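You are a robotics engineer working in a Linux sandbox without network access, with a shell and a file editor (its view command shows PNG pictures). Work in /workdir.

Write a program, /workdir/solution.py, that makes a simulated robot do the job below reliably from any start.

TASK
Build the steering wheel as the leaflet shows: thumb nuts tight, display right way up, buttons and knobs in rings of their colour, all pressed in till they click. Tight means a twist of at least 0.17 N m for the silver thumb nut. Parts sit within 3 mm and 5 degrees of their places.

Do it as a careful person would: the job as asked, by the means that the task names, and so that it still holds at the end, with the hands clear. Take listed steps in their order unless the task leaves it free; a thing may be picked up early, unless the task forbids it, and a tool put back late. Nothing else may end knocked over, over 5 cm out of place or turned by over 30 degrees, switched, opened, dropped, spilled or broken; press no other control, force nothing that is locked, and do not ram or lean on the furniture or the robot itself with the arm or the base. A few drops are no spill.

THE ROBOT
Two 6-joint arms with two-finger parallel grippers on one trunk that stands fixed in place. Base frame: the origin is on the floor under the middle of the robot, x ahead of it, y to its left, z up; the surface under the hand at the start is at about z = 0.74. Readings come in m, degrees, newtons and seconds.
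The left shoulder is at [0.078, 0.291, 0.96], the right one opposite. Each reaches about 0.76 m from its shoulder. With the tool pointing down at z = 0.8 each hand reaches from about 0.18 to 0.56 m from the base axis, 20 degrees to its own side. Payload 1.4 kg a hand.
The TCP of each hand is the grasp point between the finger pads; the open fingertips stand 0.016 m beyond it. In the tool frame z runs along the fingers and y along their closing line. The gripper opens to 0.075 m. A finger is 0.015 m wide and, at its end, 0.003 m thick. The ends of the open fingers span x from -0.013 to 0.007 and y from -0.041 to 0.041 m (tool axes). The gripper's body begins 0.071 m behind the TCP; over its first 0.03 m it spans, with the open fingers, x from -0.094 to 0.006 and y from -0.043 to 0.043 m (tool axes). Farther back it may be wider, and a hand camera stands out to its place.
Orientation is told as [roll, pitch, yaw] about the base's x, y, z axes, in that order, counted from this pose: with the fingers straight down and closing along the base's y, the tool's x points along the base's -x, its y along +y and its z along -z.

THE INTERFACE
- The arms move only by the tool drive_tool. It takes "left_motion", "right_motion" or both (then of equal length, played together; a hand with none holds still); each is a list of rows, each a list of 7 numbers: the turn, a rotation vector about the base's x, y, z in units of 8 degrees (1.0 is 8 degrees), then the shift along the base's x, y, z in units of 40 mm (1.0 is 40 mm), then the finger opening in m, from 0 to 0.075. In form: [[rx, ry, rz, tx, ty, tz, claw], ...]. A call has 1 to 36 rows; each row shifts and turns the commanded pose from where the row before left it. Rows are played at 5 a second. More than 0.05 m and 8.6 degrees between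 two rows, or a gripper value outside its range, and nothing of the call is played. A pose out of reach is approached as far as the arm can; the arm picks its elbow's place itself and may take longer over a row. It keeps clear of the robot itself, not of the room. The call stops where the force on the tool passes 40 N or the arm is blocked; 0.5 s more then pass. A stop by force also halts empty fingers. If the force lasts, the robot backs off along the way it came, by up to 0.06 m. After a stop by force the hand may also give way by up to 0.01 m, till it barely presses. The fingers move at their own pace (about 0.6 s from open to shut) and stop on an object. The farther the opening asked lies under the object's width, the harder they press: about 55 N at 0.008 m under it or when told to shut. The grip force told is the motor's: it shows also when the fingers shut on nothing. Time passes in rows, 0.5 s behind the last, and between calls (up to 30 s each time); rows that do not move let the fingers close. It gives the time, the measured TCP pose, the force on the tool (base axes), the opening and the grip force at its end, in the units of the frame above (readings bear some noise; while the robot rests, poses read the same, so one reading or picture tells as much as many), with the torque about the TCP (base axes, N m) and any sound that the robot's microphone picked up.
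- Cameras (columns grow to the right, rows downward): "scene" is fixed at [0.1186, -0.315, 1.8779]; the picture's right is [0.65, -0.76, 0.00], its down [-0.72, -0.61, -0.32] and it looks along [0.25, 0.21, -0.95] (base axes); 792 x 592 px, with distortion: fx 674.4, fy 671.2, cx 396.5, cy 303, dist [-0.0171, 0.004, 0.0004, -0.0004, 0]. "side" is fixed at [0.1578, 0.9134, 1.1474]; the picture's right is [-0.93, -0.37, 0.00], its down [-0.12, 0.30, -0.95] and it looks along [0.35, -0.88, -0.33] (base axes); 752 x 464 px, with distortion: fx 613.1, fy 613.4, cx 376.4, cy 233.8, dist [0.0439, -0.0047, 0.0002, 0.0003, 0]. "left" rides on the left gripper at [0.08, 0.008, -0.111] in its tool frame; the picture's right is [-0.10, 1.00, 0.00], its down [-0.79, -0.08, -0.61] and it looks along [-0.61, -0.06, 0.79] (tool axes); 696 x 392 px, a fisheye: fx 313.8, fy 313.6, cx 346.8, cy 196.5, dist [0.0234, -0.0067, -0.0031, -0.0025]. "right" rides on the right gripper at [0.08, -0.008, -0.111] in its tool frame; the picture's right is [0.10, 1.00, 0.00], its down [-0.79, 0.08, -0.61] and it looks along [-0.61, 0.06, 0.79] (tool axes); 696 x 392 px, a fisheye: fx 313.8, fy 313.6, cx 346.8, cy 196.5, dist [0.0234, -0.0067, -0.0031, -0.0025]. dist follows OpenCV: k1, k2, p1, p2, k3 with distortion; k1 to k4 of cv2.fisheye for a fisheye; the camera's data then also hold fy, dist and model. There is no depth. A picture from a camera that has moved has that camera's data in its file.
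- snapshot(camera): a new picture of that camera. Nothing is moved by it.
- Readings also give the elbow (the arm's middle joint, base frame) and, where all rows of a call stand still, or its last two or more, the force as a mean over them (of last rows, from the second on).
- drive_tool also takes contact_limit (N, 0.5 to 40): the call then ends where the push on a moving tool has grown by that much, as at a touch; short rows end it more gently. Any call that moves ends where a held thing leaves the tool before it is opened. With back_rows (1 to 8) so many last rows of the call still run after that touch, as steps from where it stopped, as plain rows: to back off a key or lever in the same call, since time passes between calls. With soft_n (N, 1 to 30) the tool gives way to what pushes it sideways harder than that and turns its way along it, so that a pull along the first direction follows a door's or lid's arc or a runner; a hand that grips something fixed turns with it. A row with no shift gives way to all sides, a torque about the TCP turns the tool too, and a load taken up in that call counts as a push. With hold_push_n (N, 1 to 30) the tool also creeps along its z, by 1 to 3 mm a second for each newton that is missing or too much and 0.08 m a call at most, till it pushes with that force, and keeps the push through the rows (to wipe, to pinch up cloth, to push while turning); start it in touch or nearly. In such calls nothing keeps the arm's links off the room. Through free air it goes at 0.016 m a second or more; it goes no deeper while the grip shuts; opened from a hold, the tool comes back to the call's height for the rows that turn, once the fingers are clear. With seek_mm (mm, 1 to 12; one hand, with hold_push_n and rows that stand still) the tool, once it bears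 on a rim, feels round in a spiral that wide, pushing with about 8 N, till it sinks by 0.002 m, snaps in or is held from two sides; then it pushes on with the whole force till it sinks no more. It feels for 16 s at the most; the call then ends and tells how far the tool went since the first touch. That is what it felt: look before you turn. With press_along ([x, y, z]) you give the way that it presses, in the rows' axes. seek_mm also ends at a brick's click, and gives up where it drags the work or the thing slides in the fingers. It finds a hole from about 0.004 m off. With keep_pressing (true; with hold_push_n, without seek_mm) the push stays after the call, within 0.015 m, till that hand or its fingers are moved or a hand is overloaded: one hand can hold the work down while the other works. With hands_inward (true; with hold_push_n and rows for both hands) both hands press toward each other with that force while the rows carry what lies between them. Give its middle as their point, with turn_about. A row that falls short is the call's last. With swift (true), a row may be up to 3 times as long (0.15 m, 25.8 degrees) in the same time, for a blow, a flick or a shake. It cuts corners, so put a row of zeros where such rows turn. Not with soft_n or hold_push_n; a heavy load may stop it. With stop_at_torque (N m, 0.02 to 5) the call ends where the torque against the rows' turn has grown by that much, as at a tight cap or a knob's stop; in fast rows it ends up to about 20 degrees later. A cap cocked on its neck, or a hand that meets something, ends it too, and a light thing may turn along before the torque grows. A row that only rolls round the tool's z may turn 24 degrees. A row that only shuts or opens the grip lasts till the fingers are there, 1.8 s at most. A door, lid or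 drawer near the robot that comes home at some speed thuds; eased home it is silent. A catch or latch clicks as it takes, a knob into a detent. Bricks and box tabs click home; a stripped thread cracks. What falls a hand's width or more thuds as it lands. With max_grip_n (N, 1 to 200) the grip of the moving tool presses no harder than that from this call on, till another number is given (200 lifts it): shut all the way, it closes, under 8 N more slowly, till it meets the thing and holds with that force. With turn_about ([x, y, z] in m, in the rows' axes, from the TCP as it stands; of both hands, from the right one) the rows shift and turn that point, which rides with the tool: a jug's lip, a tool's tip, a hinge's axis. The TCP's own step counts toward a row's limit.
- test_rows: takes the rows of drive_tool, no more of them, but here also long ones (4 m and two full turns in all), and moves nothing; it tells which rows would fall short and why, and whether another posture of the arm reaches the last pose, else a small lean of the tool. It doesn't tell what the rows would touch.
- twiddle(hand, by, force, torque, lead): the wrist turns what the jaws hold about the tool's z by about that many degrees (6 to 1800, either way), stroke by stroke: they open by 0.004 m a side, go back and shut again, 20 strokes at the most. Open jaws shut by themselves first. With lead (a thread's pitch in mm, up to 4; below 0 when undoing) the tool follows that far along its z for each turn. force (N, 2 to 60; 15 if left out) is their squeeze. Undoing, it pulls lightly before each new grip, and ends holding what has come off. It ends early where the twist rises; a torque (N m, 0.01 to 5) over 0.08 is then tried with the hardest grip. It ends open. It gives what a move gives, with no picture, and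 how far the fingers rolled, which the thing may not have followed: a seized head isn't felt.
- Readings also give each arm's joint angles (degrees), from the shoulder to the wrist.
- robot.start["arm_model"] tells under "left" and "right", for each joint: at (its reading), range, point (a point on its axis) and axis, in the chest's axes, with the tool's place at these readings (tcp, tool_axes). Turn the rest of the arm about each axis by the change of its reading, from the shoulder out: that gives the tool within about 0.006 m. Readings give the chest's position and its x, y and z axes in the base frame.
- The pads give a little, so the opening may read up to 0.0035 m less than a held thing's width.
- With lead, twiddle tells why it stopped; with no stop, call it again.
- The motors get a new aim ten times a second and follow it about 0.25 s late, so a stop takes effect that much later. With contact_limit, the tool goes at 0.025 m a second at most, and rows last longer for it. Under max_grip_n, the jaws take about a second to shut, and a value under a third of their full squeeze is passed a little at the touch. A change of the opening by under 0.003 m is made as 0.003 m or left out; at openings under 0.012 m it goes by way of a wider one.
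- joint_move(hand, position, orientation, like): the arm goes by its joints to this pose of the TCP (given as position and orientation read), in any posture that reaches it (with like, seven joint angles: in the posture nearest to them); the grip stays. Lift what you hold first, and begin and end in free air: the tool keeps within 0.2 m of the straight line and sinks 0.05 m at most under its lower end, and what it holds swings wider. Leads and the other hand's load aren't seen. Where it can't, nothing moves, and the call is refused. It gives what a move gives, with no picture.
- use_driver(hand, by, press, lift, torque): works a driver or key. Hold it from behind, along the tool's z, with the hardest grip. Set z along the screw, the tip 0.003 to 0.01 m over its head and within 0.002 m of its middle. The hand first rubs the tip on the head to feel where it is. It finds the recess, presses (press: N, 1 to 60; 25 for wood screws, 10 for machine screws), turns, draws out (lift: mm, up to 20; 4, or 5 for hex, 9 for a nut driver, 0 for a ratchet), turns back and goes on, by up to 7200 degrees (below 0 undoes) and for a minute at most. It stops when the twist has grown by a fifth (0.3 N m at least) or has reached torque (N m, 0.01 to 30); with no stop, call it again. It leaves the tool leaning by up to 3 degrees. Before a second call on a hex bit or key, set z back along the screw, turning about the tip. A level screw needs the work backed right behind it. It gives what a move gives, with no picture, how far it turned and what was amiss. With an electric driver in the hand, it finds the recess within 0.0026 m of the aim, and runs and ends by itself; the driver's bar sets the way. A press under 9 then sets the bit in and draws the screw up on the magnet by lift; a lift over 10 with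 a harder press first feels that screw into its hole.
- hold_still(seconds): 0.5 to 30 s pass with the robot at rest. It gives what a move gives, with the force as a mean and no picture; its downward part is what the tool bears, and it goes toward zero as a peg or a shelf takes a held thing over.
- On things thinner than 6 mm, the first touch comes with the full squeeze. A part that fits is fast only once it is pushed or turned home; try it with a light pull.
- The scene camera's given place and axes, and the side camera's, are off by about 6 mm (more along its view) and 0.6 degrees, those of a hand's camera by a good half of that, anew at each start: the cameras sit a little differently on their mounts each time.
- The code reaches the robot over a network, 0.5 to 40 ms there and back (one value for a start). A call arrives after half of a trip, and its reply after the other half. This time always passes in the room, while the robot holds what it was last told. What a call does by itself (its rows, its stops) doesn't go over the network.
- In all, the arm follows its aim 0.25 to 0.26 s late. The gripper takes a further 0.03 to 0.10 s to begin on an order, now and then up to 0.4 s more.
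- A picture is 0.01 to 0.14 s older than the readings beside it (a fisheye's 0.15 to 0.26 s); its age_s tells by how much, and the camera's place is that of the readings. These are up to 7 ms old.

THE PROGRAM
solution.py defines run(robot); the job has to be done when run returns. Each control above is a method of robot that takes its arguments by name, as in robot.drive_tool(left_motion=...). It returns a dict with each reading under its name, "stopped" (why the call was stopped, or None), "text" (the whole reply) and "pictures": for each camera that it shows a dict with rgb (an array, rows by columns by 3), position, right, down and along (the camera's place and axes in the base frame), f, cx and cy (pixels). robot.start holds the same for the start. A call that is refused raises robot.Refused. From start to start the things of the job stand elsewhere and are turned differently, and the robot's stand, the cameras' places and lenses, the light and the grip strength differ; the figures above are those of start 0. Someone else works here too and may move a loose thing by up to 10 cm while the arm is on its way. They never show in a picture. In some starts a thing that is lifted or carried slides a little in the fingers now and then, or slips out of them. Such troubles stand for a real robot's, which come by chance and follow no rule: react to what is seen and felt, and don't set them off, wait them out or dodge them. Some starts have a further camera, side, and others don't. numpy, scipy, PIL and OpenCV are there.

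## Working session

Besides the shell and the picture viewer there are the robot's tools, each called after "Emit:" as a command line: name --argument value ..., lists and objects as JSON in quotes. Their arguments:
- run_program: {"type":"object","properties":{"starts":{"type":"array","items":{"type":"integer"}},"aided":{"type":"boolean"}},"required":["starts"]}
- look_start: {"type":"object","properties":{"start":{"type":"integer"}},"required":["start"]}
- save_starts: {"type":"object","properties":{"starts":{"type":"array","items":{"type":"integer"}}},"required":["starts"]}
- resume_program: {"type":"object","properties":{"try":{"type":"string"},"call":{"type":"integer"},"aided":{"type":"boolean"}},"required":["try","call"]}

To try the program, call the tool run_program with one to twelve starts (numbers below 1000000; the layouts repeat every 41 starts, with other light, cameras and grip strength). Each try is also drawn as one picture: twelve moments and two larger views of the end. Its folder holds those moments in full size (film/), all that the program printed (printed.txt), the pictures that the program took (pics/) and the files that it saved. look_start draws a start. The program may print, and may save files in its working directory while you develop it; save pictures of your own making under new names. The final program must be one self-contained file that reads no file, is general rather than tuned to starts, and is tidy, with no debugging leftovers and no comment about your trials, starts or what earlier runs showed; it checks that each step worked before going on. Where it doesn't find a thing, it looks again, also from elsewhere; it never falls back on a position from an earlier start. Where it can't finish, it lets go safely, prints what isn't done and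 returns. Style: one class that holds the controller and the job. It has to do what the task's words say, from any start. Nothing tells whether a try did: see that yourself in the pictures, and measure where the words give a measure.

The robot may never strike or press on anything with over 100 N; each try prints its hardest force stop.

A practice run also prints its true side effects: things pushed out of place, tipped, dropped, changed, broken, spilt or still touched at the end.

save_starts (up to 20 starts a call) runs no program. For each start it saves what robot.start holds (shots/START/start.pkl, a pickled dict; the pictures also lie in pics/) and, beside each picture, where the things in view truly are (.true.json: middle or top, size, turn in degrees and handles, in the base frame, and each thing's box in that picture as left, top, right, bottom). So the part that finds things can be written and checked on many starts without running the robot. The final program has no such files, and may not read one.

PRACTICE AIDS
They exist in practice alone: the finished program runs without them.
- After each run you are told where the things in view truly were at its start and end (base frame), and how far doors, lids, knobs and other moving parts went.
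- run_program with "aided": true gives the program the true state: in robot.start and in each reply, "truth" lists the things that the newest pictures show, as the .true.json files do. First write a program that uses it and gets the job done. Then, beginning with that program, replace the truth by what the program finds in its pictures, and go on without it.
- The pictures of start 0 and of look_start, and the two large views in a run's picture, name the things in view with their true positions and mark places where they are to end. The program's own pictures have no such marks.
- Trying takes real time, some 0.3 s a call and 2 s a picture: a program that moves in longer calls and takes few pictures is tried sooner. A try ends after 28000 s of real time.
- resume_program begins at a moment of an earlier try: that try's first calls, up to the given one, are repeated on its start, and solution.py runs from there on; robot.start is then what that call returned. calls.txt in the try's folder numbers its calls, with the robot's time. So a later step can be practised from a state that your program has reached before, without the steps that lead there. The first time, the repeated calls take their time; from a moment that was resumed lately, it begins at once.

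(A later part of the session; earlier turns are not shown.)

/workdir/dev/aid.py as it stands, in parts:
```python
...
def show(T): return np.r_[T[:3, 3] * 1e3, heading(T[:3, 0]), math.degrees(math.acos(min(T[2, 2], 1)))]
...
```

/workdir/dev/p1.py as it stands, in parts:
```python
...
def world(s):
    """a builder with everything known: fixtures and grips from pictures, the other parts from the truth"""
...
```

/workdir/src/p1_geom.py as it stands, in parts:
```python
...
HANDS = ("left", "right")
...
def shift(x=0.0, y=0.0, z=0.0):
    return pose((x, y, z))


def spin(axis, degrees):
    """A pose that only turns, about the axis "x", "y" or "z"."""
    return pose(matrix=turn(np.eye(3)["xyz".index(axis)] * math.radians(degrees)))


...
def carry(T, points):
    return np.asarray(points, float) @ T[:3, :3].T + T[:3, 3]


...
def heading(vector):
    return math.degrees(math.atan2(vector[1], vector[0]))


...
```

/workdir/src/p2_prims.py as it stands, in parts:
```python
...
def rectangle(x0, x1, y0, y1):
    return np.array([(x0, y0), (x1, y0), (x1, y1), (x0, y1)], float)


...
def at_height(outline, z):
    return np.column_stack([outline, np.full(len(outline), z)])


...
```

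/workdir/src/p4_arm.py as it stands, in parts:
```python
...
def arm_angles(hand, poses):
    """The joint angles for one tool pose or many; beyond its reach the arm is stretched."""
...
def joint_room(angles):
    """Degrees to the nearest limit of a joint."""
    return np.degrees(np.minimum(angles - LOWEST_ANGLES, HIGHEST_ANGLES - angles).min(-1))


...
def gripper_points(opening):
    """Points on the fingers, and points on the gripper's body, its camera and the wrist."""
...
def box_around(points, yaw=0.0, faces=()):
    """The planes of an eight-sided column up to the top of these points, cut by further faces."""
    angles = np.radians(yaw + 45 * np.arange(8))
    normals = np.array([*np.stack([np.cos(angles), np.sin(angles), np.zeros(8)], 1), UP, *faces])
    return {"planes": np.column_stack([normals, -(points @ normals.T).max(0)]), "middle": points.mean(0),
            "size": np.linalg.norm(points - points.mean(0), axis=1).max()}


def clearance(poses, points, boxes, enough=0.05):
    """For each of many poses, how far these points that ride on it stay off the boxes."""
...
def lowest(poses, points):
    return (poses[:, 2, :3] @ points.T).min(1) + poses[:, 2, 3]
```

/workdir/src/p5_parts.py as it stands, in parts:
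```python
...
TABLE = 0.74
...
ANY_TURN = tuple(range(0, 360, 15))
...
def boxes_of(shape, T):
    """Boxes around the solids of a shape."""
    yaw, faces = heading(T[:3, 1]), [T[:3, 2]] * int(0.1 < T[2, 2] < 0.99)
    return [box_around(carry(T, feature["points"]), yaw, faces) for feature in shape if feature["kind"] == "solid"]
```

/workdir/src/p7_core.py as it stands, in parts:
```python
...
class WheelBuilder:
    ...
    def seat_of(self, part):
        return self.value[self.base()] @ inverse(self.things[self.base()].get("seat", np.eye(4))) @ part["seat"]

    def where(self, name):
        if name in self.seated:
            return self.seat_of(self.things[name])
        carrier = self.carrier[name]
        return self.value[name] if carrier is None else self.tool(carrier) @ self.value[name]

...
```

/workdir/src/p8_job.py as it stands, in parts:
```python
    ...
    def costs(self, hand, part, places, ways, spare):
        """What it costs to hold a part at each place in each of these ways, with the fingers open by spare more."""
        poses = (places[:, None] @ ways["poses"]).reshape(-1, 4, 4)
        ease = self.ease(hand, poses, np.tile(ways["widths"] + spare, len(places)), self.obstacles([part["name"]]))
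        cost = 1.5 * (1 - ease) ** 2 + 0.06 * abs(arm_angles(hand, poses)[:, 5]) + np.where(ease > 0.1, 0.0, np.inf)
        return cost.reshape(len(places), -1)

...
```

```bash
cd /workdir/dev && cat > p2.py <<'E'
from p1 import *
import collections
def why(b,p,h,poses,widths):
    room=joint_room(arm_angles(h,poses)); ok=room>2
    if not ok.any(): return f'{h[0]}:reach'
    c=collections.Counter(); poses=poses[ok]; fingers,body=gripper_points(float(np.median(widths))+.013); gaps={}
    for n in list(b.known-{p['name']})+['robot','blocks']:
        B=[ROBOT_BOX] if n=='robot' else b.blocks if n=='blocks' else boxes_of(b.things[n]['shape'],b.where(n))
        gaps[n+' F']=clearance(shift(z=.003)@poses,fingers,B,.005)/.004; gaps[n+' B']=clearance(poses,body,B,.016)/.015
    gaps['table']=(lowest(poses,body)-TABLE)/.015
    K=list(gaps); G=np.array([gaps[k] for k in K]); i=G.min(0).argmax()
    return f'{h[0]}:{ok.sum()} best {G[:,i].min():.1f} '+','.join(K[j] for j in np.flatnonzero(G[:,i]<.1))
def one(a):
    s,names=a; b=world(s); out=[]
    for p in b.parts:
        n=p['name']
        if n not in b.known: continue
        if 'bar' in n or 'wheel' in n: b.blocks.append(box_around(carry(b.where(n),at_height(rectangle(-.06,.06,-.04,.04),0)),heading(b.where(n)[:3,0])))
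        if n[:3] in names:
            W=p['holds']; T=b.where(n); m=W['lying']==(p['turns'] is ANY_TURN and abs(T[2,2])<.7)
            seats=np.array([b.seat_of(p)@spin('z',a) for a in p['turns']])
            out.append(f"{s} {n} {show(T).round().astype(int)[:4]} take "+' '.join(why(b,p,h,T@W['poses'][m],W['widths']) for h in HANDS)+' seat '+' '.join('%.1f'%b.costs(h,p,seats,W,.008)[:,m&(W['poses'][:,2,2]<-.22)].min() for h in HANDS))
        if n=='wheel plate': b.value[n]=b.seat_of(p)
        b.seated.append(n)
    return out
jobs=[(1,'gre ora'),(2,'rig'),(3,'red'),(4,'red'),(5,'whi blu lef'),(6,'red yel rig'),(7,'rig'),(9,'lef rig'),(10,'rig'),(11,'blu gol lef'),(13,'cla'),(14,'whi rig'),(15,'lef'),(16,'yel lef rig'),(17,'rig'),(26,'lef'),(30,'spa'),(31,'lef rig'),(32,'lef'),(35,'lef'),(38,'red'),(40,'dis lef rig')]
for r in mp.Pool(2).map(one,jobs,1): print('\n'.join(r))
E
python p2.py
```

```text
1 green button [ 347 -197  749   29] take l:reach r:14 best 0.2  seat inf 0.0
1 orange button [ 190 -365  749  -23] take l:reach r:9 best -0.5 rack F,robot B seat inf 0.0
2 right grip [690  -3 748 -85] take l:3 best -7.8 jig B,display F,white button F,left grip B,wheel plate F,wheel plate B,table r:reach seat 0.0 0.0
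3 red button [ 329 -213  749  133] take l:2 best -0.7 rack F r:23 best -0.6 rack F seat 0.0 0.0
4 red button [348 -71 749  52] take l:28 best -1.5 rack F r:15 best -1.5 rack F seat 0.0 0.0
5 white button [ 325 -191  749  122] take l:8 best -2.6 rack F r:30 best -2.6 rack F seat 0.0 0.0
5 blue button [327 -67 749 -91] take l:8 best -2.2 rack F r:15 best -2.2 rack F seat 0.0 0.0
5 left grip [ 622  -83  748 -160] take l:13 best -3.2 jig B,display F,display B,paddle bar B,spacer B,clamp plate B,wheel plate F,wheel plate B,thumb nut 3 B,table r:176 best -0.2 display B,clamp plate B,thumb nut 3 B seat 0.0 0.0
6 red button [238  -4 749 -86] take l:15 best -0.5 rack F r:15 best -0.5 rack F seat 0.0 0.0
6 yellow button [ 241   86  749 -138] take l:28 best 0.0 rack F r:15 best -0.1 rack F seat 0.0 0.0
6 right grip [588  42 748  -1] take l:190 best -0.1 wheel plate B r:95 best -1.8 display F,display B,spacer B,clamp plate B,wheel plate F,wheel plate B,gold knob B,thumb nut 3 B,thumb nut 1 B seat 0.0 0.0
7 right grip [601 -84 748 -58] take l:70 best -6.9 jig B,display F,purple knob B,spacer B,clamp plate B,wheel plate F,wheel plate B,thumb nut 1 B,thumb nut 2 B,table r:61 best -5.5 display F,display B,purple knob B,wheel plate F,wheel plate B,thumb nut 3 B seat 0.0 0.0
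9 left grip [ 786 -470  748   81] take l:reach r:reach seat 0.0 0.0
9 right grip [ 803 -715  748 -180] take l:reach r:reach seat 0.0 0.0
10 right grip [673  -9 748 155] take l:55 best -3.5 display F,display B,purple knob B,spacer B,paddle bar B,clamp plate B,wheel plate F,wheel plate B,thumb nut 2 B r:17 best -3.7 jig B,display F,display B,spacer B,paddle bar B,clamp plate B,wheel plate F,wheel plate B,thumb nut 3 B,table seat 0.0 0.0
11 blue button [346 -38 749 -69] take l:8 best -1.0 rack F r:28 best -1.0 rack F seat 0.1 0.0
11 gold knob [ 742 -501  748   78] take l:reach r:2 best -0.2 display B,table seat 0.0 0.0
11 left grip [686 -31 748 -90] take l:1 best -5.6 wheel plate F,wheel plate B,red button F,blocks B,table r:3 best -6.4 jig B,display F,display B,paddle bar B,wheel plate F,wheel plate B seat 0.0 0.0
13 clamp plate [ 737 -575  740   84] take l:reach r:reach seat 0.0 0.0
14 white button [320 -46 749  94] take l:15 best -0.5 rack F r:14 best -0.4 rack F seat 0.0 0.0
14 right grip [604 -47 748  -2] take l:84 best -1.8 left grip B,wheel plate B,red button B r:161 best -0.4 display B,yellow button F,yellow button B,clamp plate B,wheel plate F,thumb nut 3 B seat 0.0 0.0
15 left grip [655 -69 748 -77] take l:11 best -6.2 display F,display B,jig B,paddle bar B,wheel plate F,wheel plate B r:4 best -4.0 tray B,wheel plate F,wheel plate B,green button F seat 0.0 0.0
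16 yellow button [ 437  188  749 -109] take l:30 best -0.3 rack F r:4 best -0.7 rack F seat 0.0 inf
16 left grip [704  35 748  26] take l:11 best -7.9 display F,spacer B,blue button F,clamp plate F,clamp plate B,wheel plate F,wheel plate B,orange button F,thumb nut 2 F,thumb nut 2 B r:18 best -8.3 jig B,display F,spacer F,spacer B,blue button F,clamp plate F,clamp plate B,wheel plate F,wheel plate B,orange button F,thumb nut 2 F,thumb nut 2 B seat 0.0 0.0
16 right grip [728 -95 748 119] take l:reach r:reach seat 0.0 0.0
17 right grip [612  63 748 103] take l:92 best -1.8 display F,display B,white button B,left grip B,wheel plate F,wheel plate B r:6 best -2.6 display F,wheel plate F,wheel plate B,orange button F seat 0.0 0.0
26 left grip [695 -27 748  44] take l:reach r:37 best -4.1 tray B,wheel plate F,green button F,table seat 0.0 0.0
30 spacer [696 -55 740 -65] take l:2 best -1.1 jig B,paddle bar B,table r:14 best -0.4 jig B,paddle bar B seat 0.0 0.0
31 left grip [636 -82 748 116] take l:27 best -3.6 jig B,display B,spacer B,paddle bar B,clamp plate B,wheel plate F,wheel plate B,thumb nut 3 B,thumb nut 1 B,orange button B r:12 best -2.2 paddle bar B,wheel plate B seat 0.0 0.0
31 right grip [ 652   26  748 -128] take l:3 best -4.3 jig B,display F,display B,spacer B,paddle bar B,clamp plate B,wheel plate F,wheel plate B,gold knob B,thumb nut 1 B,orange button B,table r:50 best -3.7 display F,display B,wheel plate F,wheel plate B,orange button B seat 0.0 0.0
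32 left grip [ 732 -468  748 -105] take l:reach r:reach seat 0.0 0.0
35 left grip [ 686  -44  748 -157] take l:3 best -10.0 jig F,display F,spacer F,spacer B,paddle bar F,blue button F,clamp plate F,clamp plate B,wheel plate F,wheel plate B,gold knob B,thumb nut 3 B,thumb nut 1 F,table r:66 best -4.5 jig B,display F,display B,paddle bar B,blue button B,wheel plate F,wheel plate B,green button B,orange button B,table seat 0.0 0.0
38 red button [ 421 -257  749   88] take l:reach r:30 best -2.1 rack F seat 0.0 0.0
40 display [ 704 -425  752  -89] take l:reach r:3 best 0.0 tray B seat 0.5 0.0
40 left grip [ 701 -151  748  -42] take l:reach r:28 best -2.2 jig B,paddle bar B,wheel plate B seat 0.0 0.0
40 right grip [700 -24 748 -12] take l:19 best -6.4 jig B,display F,purple knob B,yellow button F,wheel plate F,wheel plate B r:20 best -5.2 jig B,display F,display B,spacer B,paddle bar B,clamp plate B,wheel plate F,wheel plate B,thumb nut 3 B,table seat 0.0 0.0
```

```bash
cd /workdir; ls; ls src dev; wc -l src/*.py dev/*.py; cat build.py
```

```text
build.py
dev
pics
runs
shots
solution.py
src
start0
v
dev:
__pycache__
aid.py
aid2.py
bel.py
cal.pkl
cal1.py
cal2.py
cam.py
core.py
d1.py
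d2.py
d3.py
e1.py
e2.py
e3.py
e4.py
e5.py
e6.py
e7.py
ex.py
g1.py
g2.py
hook.py
j1.py
jig.pkl
jig3.pkl
jigs.pkl
kin.py
kin0.py
lb.py
lf.py
lg.py
lj.py
lj2.py
lj3.py
ls.py
lw.py
lw2.py
m2.py
mont.py
p1.py
p2.py
r1.py
s2.py
sheet.py
t1.py
t2.py
t3.py
t4.py
tab.py
wheel.pkl
z1.py

src:
p1_geom.py
p2_prims.py
p3_vision.py
p4_arm.py
p5_parts.py
p6_find.py
p7_core.py
p8_job.py
    70 src/p1_geom.py
    87 src/p2_prims.py
   178 src/p3_vision.py
   122 src/p4_arm.py
   247 src/p5_parts.py
   139 src/p6_find.py
   303 src/p7_core.py
    92 src/p8_job.py
    37 dev/aid.py
    42 dev/aid2.py
    17 dev/bel.py
    28 dev/cal1.py
    41 dev/cal2.py
    26 dev/cam.py
    59 dev/core.py
    21 dev/d1.py
    21 dev/d2.py
    29 dev/d3.py
    51 dev/e1.py
    20 dev/e2.py
    62 dev/e3.py
    13 dev/e4.py
    27 dev/e5.py
    25 dev/e6.py
    11 dev/e7.py
    27 dev/ex.py
    16 dev/g1.py
    20 dev/g2.py
    59 dev/hook.py
    20 dev/j1.py
    32 dev/kin.py
    16 dev/kin0.py
    26 dev/lb.py
    27 dev/lf.py
    25 dev/lg.py
    21 dev/lj.py
    14 dev/lj2.py
    37 dev/lj3.py
    34 dev/ls.py
    29 dev/lw.py
    34 dev/lw2.py
     8 dev/m2.py
    15 dev/mont.py
    48 dev/p1.py
    27 dev/p2.py
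    12 dev/r1.py
     8 dev/s2.py
    12 dev/sheet.py
    10 dev/t1.py
    19 dev/t2.py
    27 dev/t3.py
    16 dev/t4.py
    16 dev/tab.py
    10 dev/z1.py
  2433 total
import sys,glob,base64,zlib
"""build.py [dev script ... @state.pkl]: joins the sources; with a script, adds the practice hooks and that script"""
s=''.join(open(f).read() for f in sorted(glob.glob('/workdir/src/p*.py')))
for f in sys.argv[1:]:
    if f==sys.argv[1]: s+='\n\n'+open('/workdir/dev/hook.py').read()
    if f.startswith('@'): s+='\n\nSTATE = '+repr(base64.b64encode(zlib.compress(open(f[1:],'rb').read())))+'\n'
    elif '=' in f: s+='\n'+f+'\n'
    elif f!='-': s+='\n\n'+open(f).read()
open('/workdir/solution.py','w').write(s)
```

```bash
cd /workdir; cat src/p1_geom.py src/p2_prims.py
```

```text
"""Builds the steering wheel of the leaflet with two soft arms and their hand cameras."""
import itertools
import math

import cv2
import numpy as np
from scipy.spatial import ConvexHull
from scipy.spatial.transform import Rotation

MM = 0.001
UP = np.array([0.0, 0.0, 1.0])
HANDS = ("left", "right")


# ---------------------------------------------------------------- poses

def turn(vector):
    """The rotation matrix of a rotation vector in radians."""
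    return cv2.Rodrigues(np.asarray(vector, float).reshape(3, 1))[0]


def turn_of(matrix):
    return Rotation.from_matrix(matrix[:3, :3]).as_rotvec()


def pose(position=(0, 0, 0), matrix=None):
    result = np.eye(4)
    result[:3, 3] = position
    if matrix is not None:
        result[:3, :3] = matrix
    return result


def shift(x=0.0, y=0.0, z=0.0):
    return pose((x, y, z))


def spin(axis, degrees):
    """A pose that only turns, about the axis "x", "y" or "z"."""
    return pose(matrix=turn(np.eye(3)["xyz".index(axis)] * math.radians(degrees)))


def inverse(T):
    return pose(-T[:3, :3].T @ T[:3, 3], T[:3, :3].T)


def carry(T, points):
    return np.asarray(points, float) @ T[:3, :3].T + T[:3, 3]


def nudge(T, step):
    """The pose T shifted by step[:3] and turned about its own origin by step[3:]."""
    return pose(T[:3, 3] + step[:3], turn(step[3:]) @ T[:3, :3])


def step_between(A, B):
    """The step that nudges A to B."""
    return np.r_[B[:3, 3] - A[:3, 3], turn_of(B[:3, :3] @ A[:3, :3].T)]


def heading(vector):
    return math.degrees(math.atan2(vector[1], vector[0]))


def wrap(degrees, period=360.0):
    return (degrees + period / 2) % period - period / 2


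def unit(v):
    return v / (np.linalg.norm(v, axis=-1, keepdims=True) + 1e-12)


# ---------------------------------------------------------------- shapes (given in mm)

def circle(x, y, radius, count=20):
    angles = np.arange(count) * 2 * math.pi / count
    return np.stack([x + radius * np.cos(angles), y + radius * np.sin(angles)], 1)


def rounded(corners, radius, count=16):
    """The outline around circles at these corners, anticlockwise."""
    points = np.concatenate([circle(x, y, radius, count) for x, y in corners])
    return points[ConvexHull(points).vertices]


def rectangle(x0, x1, y0, y1):
    return np.array([(x0, y0), (x1, y0), (x1, y1), (x0, y1)], float)


def mirrored(right_half):
    half = np.array(right_half, float)
    return np.concatenate([half, half[::-1] * (-1, 1)])


def at_height(outline, z):
    return np.column_stack([outline, np.full(len(outline), z)])


def mark(outline, z, contrast, spacing=0.012):
    """A level edge that shows all round. Contrast weighs the logarithms of red, green and blue:
    the sum is about 1 or more higher inside the outline than outside."""
    return {"kind": "mark", "points": at_height(outline, z) * MM, "contrast": contrast, "spacing": spacing}


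def wall(outline, z0, z1, contrast, spacing=0.02):
    """The silhouette of a flat piece of any outline."""
    return {**mark(outline, z1, contrast, spacing), "kind": "wall", "depth": (z1 - z0) * MM}


def solid(points, contrast=None, spacing=0.012):
    """A convex body: it hides what is behind it, and with a contrast its silhouette is an edge."""
    points = np.asarray(points, float) * MM
    planes = np.unique(ConvexHull(points).equations.round(9), axis=0)
    return {"kind": "solid", "points": points, "planes": planes, "contrast": contrast, "spacing": spacing}


def prism(outline, z0, z1, contrast=None, spacing=0.012):
    return solid(np.concatenate([at_height(outline, z0), at_height(outline, z1)]), contrast, spacing)


def moved_planes(T, planes):
    normals = planes[:, :3] @ T[:3, :3].T
    return np.column_stack([normals, planes[:, 3] - normals @ T[:3, 3]])


def moved_shape(T, shape):
    return [{**feature, "points": carry(T, feature["points"]),
             **({"planes": moved_planes(T, feature["planes"])} if "planes" in feature else {})} for feature in shape]


def screens_of(shape, T):
    return [moved_planes(T, feature["planes"]) for feature in shape if feature["kind"] == "solid"]


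def halo(outline, z, gap):
    """Points all round an outline, a gap outside it; several gaps take turns."""
    points, directions = along_loop(at_height(outline, z), cv2.arcLength(outline.astype(np.float32), True) / 60)
    return (points + np.resize(gap, (len(points), 1)) * np.cross(directions, UP)) * MM


def patch(outline, z, colour, weight=1.0, inset=2.0, without=()):
    """Points that show a colour: they fill a level outline, but for the outlines to do without."""
    def depth(polygon, point):
        return cv2.pointPolygonTest(polygon.astype(np.float32), point, True)

    step = math.sqrt(cv2.contourArea(outline.astype(np.float32)) / 50)
    xs, ys = (np.arange(low + (high - low) % step / 2, high, step) for low, high in zip(outline.min(0), outline.max(0)))
    points = [(x, y) for x, y in [*itertools.product(xs, ys), *halo(outline, z, -inset)[::2, :2] / MM]
              if depth(outline, (x, y)) > 0.9 * inset and all(depth(gap, (x, y)) < -inset for gap in without)]
    return at_height(np.array(points), z) * MM, colour, weight


def ball(radius, z):
    """Points spread evenly over a sphere."""
    heights, angles = np.linspace(-0.97, 0.97, 40), 2.4 * np.arange(40)
    rings = np.sqrt(1 - heights ** 2)
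    return (radius * np.stack([rings * np.cos(angles), rings * np.sin(angles), heights], 1) + z * UP) * MM
```

```bash
cd /workdir; cat src/p3_vision.py src/p4_arm.py
```

```text
# ---------------------------------------------------------------- pictures

def to_pixels(picture, points):
    """Pixels of points that are given in the camera's frame."""
    x, y, z = np.moveaxis(np.asarray(points, float), -1, 0)
    k = picture.get("dist", np.zeros(5))
    if picture.get("model") == "fisheye":
        radius = np.hypot(x, y) + 1e-12
        angle = np.minimum(np.arctan2(radius, z), 1.45)
        a2 = angle * angle
        scale = angle * (1 + a2 * (k[0] + a2 * (k[1] + a2 * (k[2] + a2 * k[3])))) / radius
        u, v = x * scale, y * scale
    else:
        a, b = x / np.maximum(z, 1e-3), y / np.maximum(z, 1e-3)
        r2 = np.minimum(a * a + b * b, 2.0)
        scale = 1 + r2 * (k[0] + r2 * (k[1] + r2 * k[4]))
        u = a * scale + 2 * k[2] * a * b + k[3] * (r2 + 2 * a * a)
        v = b * scale + k[2] * (r2 + 2 * b * b) + 2 * k[3] * a * b
    return np.stack([picture["f"] * u + picture["cx"], picture.get("fy", picture["f"]) * v + picture["cy"]], -1)


def told_camera(picture):
    return pose(picture["position"], np.array([picture["right"], picture["down"], picture["along"]], float).T)


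def in_picture(picture, pixels, border=3):
    rows, columns = picture["rgb"].shape[:2]
    u, v = pixels[..., 0], pixels[..., 1]
    inside = (u > border) & (v > border) & (u < columns - 1 - border) & (v < rows - 1 - border)
    if picture.get("model") == "fisheye":
        inside &= np.hypot(u - picture["cx"], v - picture["cy"]) < 0.485 * columns - border
    return inside


def sample(image, pixels):
    flat = pixels.reshape(pixels.shape[0], -1, 2).astype(np.float32)
    values = cv2.remap(image, flat[..., 0], flat[..., 1], cv2.INTER_LINEAR, borderMode=cv2.BORDER_REPLICATE)
    return values.reshape(pixels.shape[:-1] + image.shape[2:])


def along_loop(loop, spacing):
    """Evenly spaced points on a closed polygon, and their directions."""
    edges = np.roll(loop, -1, axis=0) - loop
    lengths = np.linalg.norm(edges, axis=1)
    ends = np.cumsum(lengths)
    count = max(int(ends[-1] / spacing), 8)
    run = (np.arange(count) + 0.5) * ends[-1] / count
    which = np.searchsorted(ends, run)
    directions = edges[which] / lengths[which, None]
    return loop[which] + directions * (run - ends[which] + lengths[which])[:, None], directions


def hidden(eye, points, planes, margin):
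    """Which points lie behind the convex solid with these planes, grown by margin."""
    room = margin - planes[:, :3] @ eye - planes[:, 3]
    slope = (points - eye) @ planes[:, :3].T
    with np.errstate(divide="ignore", invalid="ignore"):
        crossing = room / slope
    enter = np.where(slope < 0, crossing, 0.0).max(1)
    leave = np.where(slope >= 0, crossing, np.inf).min(1)
    distance = np.linalg.norm(points - eye, axis=1)
    return (enter < leave) & (enter < 1 - 2.5 * max(margin, 0) / distance)


def visible_edges(shape, eye):
    """Points on the edges of a shape that an eye (in its frame) sees: place, direction and contrast."""
    found = []
    for feature in shape:
        kind, corners = feature["kind"], feature["points"]
        if feature["contrast"] is None:
            continue
        spacing = np.linalg.norm(corners.mean(0) - eye) * feature["spacing"]
        if kind == "solid":
            look = unit(corners.mean(0) - eye)
            across = unit(np.cross(look, np.eye(3)[np.argmin(abs(look))]))
            rays = corners - eye
            flat = np.stack([rays @ across, rays @ np.cross(across, look)], 1) / np.maximum(rays @ look, 1e-3)[:, None]
            points, directions = along_loop(corners[ConvexHull(flat).vertices], spacing)
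        else:
            points, directions = along_loop(corners, spacing)
            if np.cross(corners, np.roll(corners, -1, axis=0)).sum(0) @ (eye - corners.mean(0)) < 0:
                continue
            if kind == "wall":
                facing = np.einsum("ij,ij->i", np.cross(directions, UP), eye - points) > 0
                points = points - np.outer(facing * feature["depth"], UP)
        keep = np.ones(len(points), bool)
        for other in shape:
            if other["kind"] == "solid" and other is not feature:
                keep &= ~hidden(eye, points, other["planes"], -0.4 * MM)
        found.append((points[keep], directions[keep], np.broadcast_to(feature["contrast"], (keep.sum(), 2, 3))))
    if not found:
        return np.zeros((0, 3)), np.zeros((0, 3)), np.zeros((0, 2, 3))
    return tuple(np.concatenate(column) for column in zip(*found))


def edge_table(view, shape, T, screens, reach):
    """Searches across each visible edge of a shape at pose T for steps of the expected contrast.

    Gives how each edge point moves across its edge with the pose and with a swelling of all outlines
    (pixels), and the offsets and weights of the steps that were found.
    """
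    picture, to_camera = view["picture"], inverse(view["camera"])
    eye = view["camera"][:3, 3]
    points, directions, contrast = visible_edges(shape, carry(inverse(T), eye))
    points, directions = carry(T, points), directions @ T[:3, :3].T
    pixels = to_pixels(picture, carry(to_camera, points))
    keep = in_picture(picture, pixels, 4)
    for planes in screens:
        keep &= ~hidden(eye, points, planes, 1.2 * MM)
    points, directions, contrast, pixels = points[keep], directions[keep], contrast[keep], pixels[keep]
    if len(points) < 6:
        return None
    rate = np.stack([to_pixels(picture, carry(to_camera, points + 1e-5 * axis)) - pixels for axis in np.eye(3)], 2) / 1e-5
    tangent = unit(np.einsum("ijk,ik->ij", rate, directions))
    outward = np.stack([-tangent[:, 1], tangent[:, 0]], 1)
    push = np.einsum("ij,ijk->ik", outward, rate)
    jacobian = np.column_stack([push, np.cross(points - T[:3, 3], push), np.ones(len(points))])
    run = np.arange(-reach - 2, reach + 3)
    spots = pixels[:, None] + run[None, :, None] * outward[:, None]
    colours = sum(sample(view["image"], spots + side * tangent[:, None]) for side in (-1.2, 0, 1.2)) / 3
    steepness = np.linalg.norm(colours[:, 2:] - colours[:, :-2], axis=2)
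    before, here, after = steepness[:, :-2], steepness[:, 1:-1], steepness[:, 2:]
    peak = (here > before) & (here >= after) & in_picture(picture, spots[:, 2:-2], 2)
    offsets = run[2:-2] + np.clip(0.5 * (before - after) / np.minimum(before - 2 * here + after, -1e-9), -0.5, 0.5)
    logs = np.log(colours + 0.04)
    strength = np.einsum("ijk,ilk->ijl", logs[:, :-4] - logs[:, 4:], contrast).max(2)
    weights = peak * np.clip(1.4 * strength - 0.4, 0, 1)
    return {"jacobian": jacobian, "offsets": offsets, "weights": weights, "points": points,
            "pixels": pixels, "outward": outward, "keep": keep}


def settle_edges(table, prior, lag, widths):
    """The pose step that lays the edges on their likeliest steps, in ever narrower windows."""
    jacobian, step = table["jacobian"], np.zeros(7)
    swelling = np.diag([0, 0, 0, 0, 0, 0, 1.0])
    for width in widths:
        misses = table["offsets"] - (jacobian @ step)[:, None]
        belief = table["weights"] * np.exp(-0.5 * (misses / width) ** 2)
        total = belief.sum(1)
        trust = total / (total + 0.15)
        aims = (belief * table["offsets"]).sum(1) / (total + 1e-9)
        weight = trust / max(width, 1.0) ** 2
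        information = jacobian.T @ (jacobian * weight[:, None]) + swelling
        step = np.linalg.solve(information + np.pad(prior, (0, 1)), jacobian.T @ (weight * aims) + np.r_[prior @ lag, 0])
    information = information[:6, :6] - np.outer(information[:6, 6], information[6, :6]) / information[6, 6]
    return step[:6], information, trust


def fit_shape(view, shape, T, spread, screens=(), reach=8, start=None):
    """Fits a shape to a picture; T is where it is expected, and spread the covariance of that.

    Gives the pose, what the picture tells of it, and the share of the edge points that were found.
    """
    prior = np.linalg.inv(spread)
    fitted = T if start is None else start
    for span in (reach, max(reach // 2, 3), 3):
        table = edge_table(view, shape, fitted, screens, span)
        if table is None:
            return {"pose": T, "information": np.zeros((6, 6)), "share": 0.0, "count": 0}
        widths = np.geomspace(max(span / 2.5, 0.8), 0.8, 6)
        step, information, trust = settle_edges(table, prior, step_between(fitted, T), widths)
        fitted = nudge(fitted, step)
    return {"pose": fitted, "information": information, "share": float(trust.mean() / 0.85), "count": len(trust)}


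def make_view(picture, camera, solids=()):
    """A picture with its camera's pose, and a mask of the pixels that these solids leave open."""
    image = np.asarray(picture["rgb"], np.float32) / 255
    mask = in_picture(picture, np.stack(np.indices(image.shape[:2])[::-1], -1)).astype(np.float32)
    for body in solids:
        corners = carry(inverse(camera), body["points"])
        points = np.linspace(corners[:, None], corners[None], 6).reshape(-1, 3)
        if (points[:, 2] > 0.02).any():
            pixels = to_pixels(picture, points[points[:, 2] > 0.02])
            cv2.fillConvexPoly(mask, cv2.convexHull(np.clip(pixels, -5000, 5000).round().astype(np.int32)), 0)
    return {"picture": picture, "camera": camera, "open": mask, "image": cv2.GaussianBlur(image, (0, 0), 0.6)}


# ---------------------------------------------------------------- the arms

TOOL_DOWN = np.diag([-1.0, 1.0, -1.0, 1.0])
UPPER_ARM, FOREARM, FOREARM_BEND = 0.264, math.hypot(0.245, 0.06), math.atan2(0.06, 0.245)
LINKS = (((0, 0, 0), 2), ((0.02, 0, 0), 1), ((0, 0, UPPER_ARM), 1), ((0.245, 0, 0.06), 1), ((0.074, 0, 0), 2), ((0, 0, 0), 0))
WRIST_TO_TOOL = pose((0.1663, 0, -0.044), [[0, 0, 1], [0, 1, 0], [-1, 0, 0]])
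LOWEST_ANGLES = np.radians([-100, -80, -70, -84, -80, -114])
HIGHEST_ANGLES = np.radians([100, 110, 62, 84, 80, 114])
PAD = np.array([0.0, 0.0, 9 * MM])
FINGER_TIPS = np.array([(7, 0, 15), (4.5, 0, 16), (-4, 0, 16)]) * MM


def side_of(hand):
    return 1.0 if hand == "left" else -1.0


def other(hand):
    return HANDS[hand == "left"]


def shoulder_of(hand):
    return np.array([0.06, 0.3 * side_of(hand), 0.96])


def tool_pose(position, yaw, pitch):
    """A tool that points down; with a positive pitch its fingers lean away from its camera."""
    return pose(position) @ spin("z", yaw) @ spin("y", -pitch) @ TOOL_DOWN


def arm_pose(hand, angles):
    """The tool's pose at these joint angles, and a point and the direction of each joint's axis."""
    T, axes = pose(shoulder_of(hand)), []
    for (offset, axis), angle in zip(LINKS, angles):
        T = T @ pose(offset, turn(np.eye(3)[axis] * angle))
        axes.append((T[:3, 3], T[:3, axis]))
    return T @ WRIST_TO_TOOL, axes


def arm_angles(hand, poses):
    """The joint angles for one tool pose or many; beyond its reach the arm is stretched."""
    wrist = poses @ inverse(WRIST_TO_TOOL)
    x, y, z = np.moveaxis(wrist[..., :3, 3] - shoulder_of(hand), -1, 0)
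    swing = np.arctan2(y, x)
    cos, sin = np.cos(swing)[..., None], np.sin(swing)[..., None]
    out = cos * wrist[..., 0, :3] + sin * wrist[..., 1, :3]
    across = cos * wrist[..., 1, :3] - sin * wrist[..., 0, :3]
    up = wrist[..., 2, :3]
    lean, dip = np.arcsin(np.clip(across[..., 0], -1, 1)), np.arctan2(-up[..., 0], out[..., 0])
    roll = np.arctan2(-across[..., 2], across[..., 1])
    far, high = np.hypot(x, y) - 0.02 - 0.074 * np.cos(dip), z + 0.074 * np.sin(dip)
    bend = np.arccos(np.clip((far ** 2 + high ** 2 - UPPER_ARM ** 2 - FOREARM ** 2) / (2 * UPPER_ARM * FOREARM), -1, 1))
    lift = np.arctan2(far, high) - np.arctan2(FOREARM * np.sin(bend), UPPER_ARM + FOREARM * np.cos(bend))
    elbow = bend + FOREARM_BEND - math.pi / 2
    return np.stack([swing, lift, elbow, dip - lift - elbow, lean, roll], -1)


def joint_room(angles):
    """Degrees to the nearest limit of a joint."""
    return np.degrees(np.minimum(angles - LOWEST_ANGLES, HIGHEST_ANGLES - angles).min(-1))


def told_tool(reply, hand):
    matrix = Rotation.from_euler("xyz", reply[hand + "_orientation"], degrees=True).as_matrix()
    return pose(reply[hand + "_position"], matrix) @ TOOL_DOWN


def finger_edges(opening):
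    """The outlines of the fingers as their own camera sees them."""
    outline = np.array([(7, 22.1, -48), (7, 18, -38), (7, 11.2, -22), (7, 6.7, -10), (7, 4.65, 3), (7, 2.8, 13), (7, 1.2, 14.7),
                        (4.5, 0, 15.5), (-5.8, 0, 13), (-17.4, 0.1, 0), (-36.1, 1.4, -20)]) * MM + (0, opening / 2, 0)
    return [{"kind": "mark", "points": points, "contrast": (-0.7, -0.7, 0), "spacing": 0.008}
            for points in (outline, outline[::-1] * (1, -1, 1))]


def gripper_solids(opening):
    finger = np.array([(7, 0, 16), (-4, 0, 16), (7, 2.5, 16), (-4, 2.5, 16), (7, 0, -62), (7, 28, -62), (-75, 0, -62), (-75, 26, -62)])
    finger = finger + (0, opening / 2 / MM, 0)
    return [solid(finger), solid(finger * (1, -1, 1)), prism(rectangle(-94, 12, -70, 70), -90, -56)]


def link_solids(axes):
    """The upper arm, the forearm and the wrist, from the joints' axes."""
    joints = [axes[index][0] / MM for index in (1, 2, 3, 4)]
    return [solid(np.concatenate([ball(50, 0)[::3] / MM + end for end in ends])) for ends in zip(joints, joints[1:])]


def gripper_points(opening):
    """Points on the fingers, and points on the gripper's body, its camera and the wrist."""
    half = opening / 2 / MM
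    sections = ((16, -4, 3), (8, -10, 4), (0, -17, 5), (-10, -26, 7), (-22, -38, 11), (-38, -58, 18), (-55, -90, 28))
    fingers = [(x, side * (half + y), z) for z, back, thick in sections for side in (1, -1)
               for x, y in ((7, 0), (7, thick), ((7 + back) / 2, thick), (back, 0), (back, thick / 2))]
    body = [(x, y, -62) for x in (-94, -40, 12) for y in (-45, -15, 15, 45)]
    body += [(x, y, z) for x in (-94, 12) for y in (-45, 0, 45) for z in (-100, -190)]
    body += [(x, y, z) for x in (70, 103) for y in (-22, 0, 22) for z in (-104, -137)] + [(40, 0, -125)]
    return np.array(fingers) * MM, np.array(body) * MM


def box_around(points, yaw=0.0, faces=()):
    """The planes of an eight-sided column up to the top of these points, cut by further faces."""
    angles = np.radians(yaw + 45 * np.arange(8))
    normals = np.array([*np.stack([np.cos(angles), np.sin(angles), np.zeros(8)], 1), UP, *faces])
    return {"planes": np.column_stack([normals, -(points @ normals.T).max(0)]), "middle": points.mean(0),
            "size": np.linalg.norm(points - points.mean(0), axis=1).max()}


def clearance(poses, points, boxes, enough=0.05):
    """For each of many poses, how far these points that ride on it stay off the boxes."""
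    gaps = np.full(len(poses), enough)
    extent = np.linalg.norm(points, axis=1).max()
    for box in boxes:
        near = np.linalg.norm(poses[:, :3, 3] - box["middle"], axis=1) < box["size"] + extent + enough
        planes = (box["planes"] @ poses[near]).astype(np.float32)
        heights = planes[..., :3] @ points.T.astype(np.float32) + planes[..., 3:]
        gaps[near] = np.minimum(gaps[near], heights.max(1).min(1))
    return gaps


def lowest(poses, points):
    return (poses[:, 2, :3] @ points.T).min(1) + poses[:, 2, 3]
```

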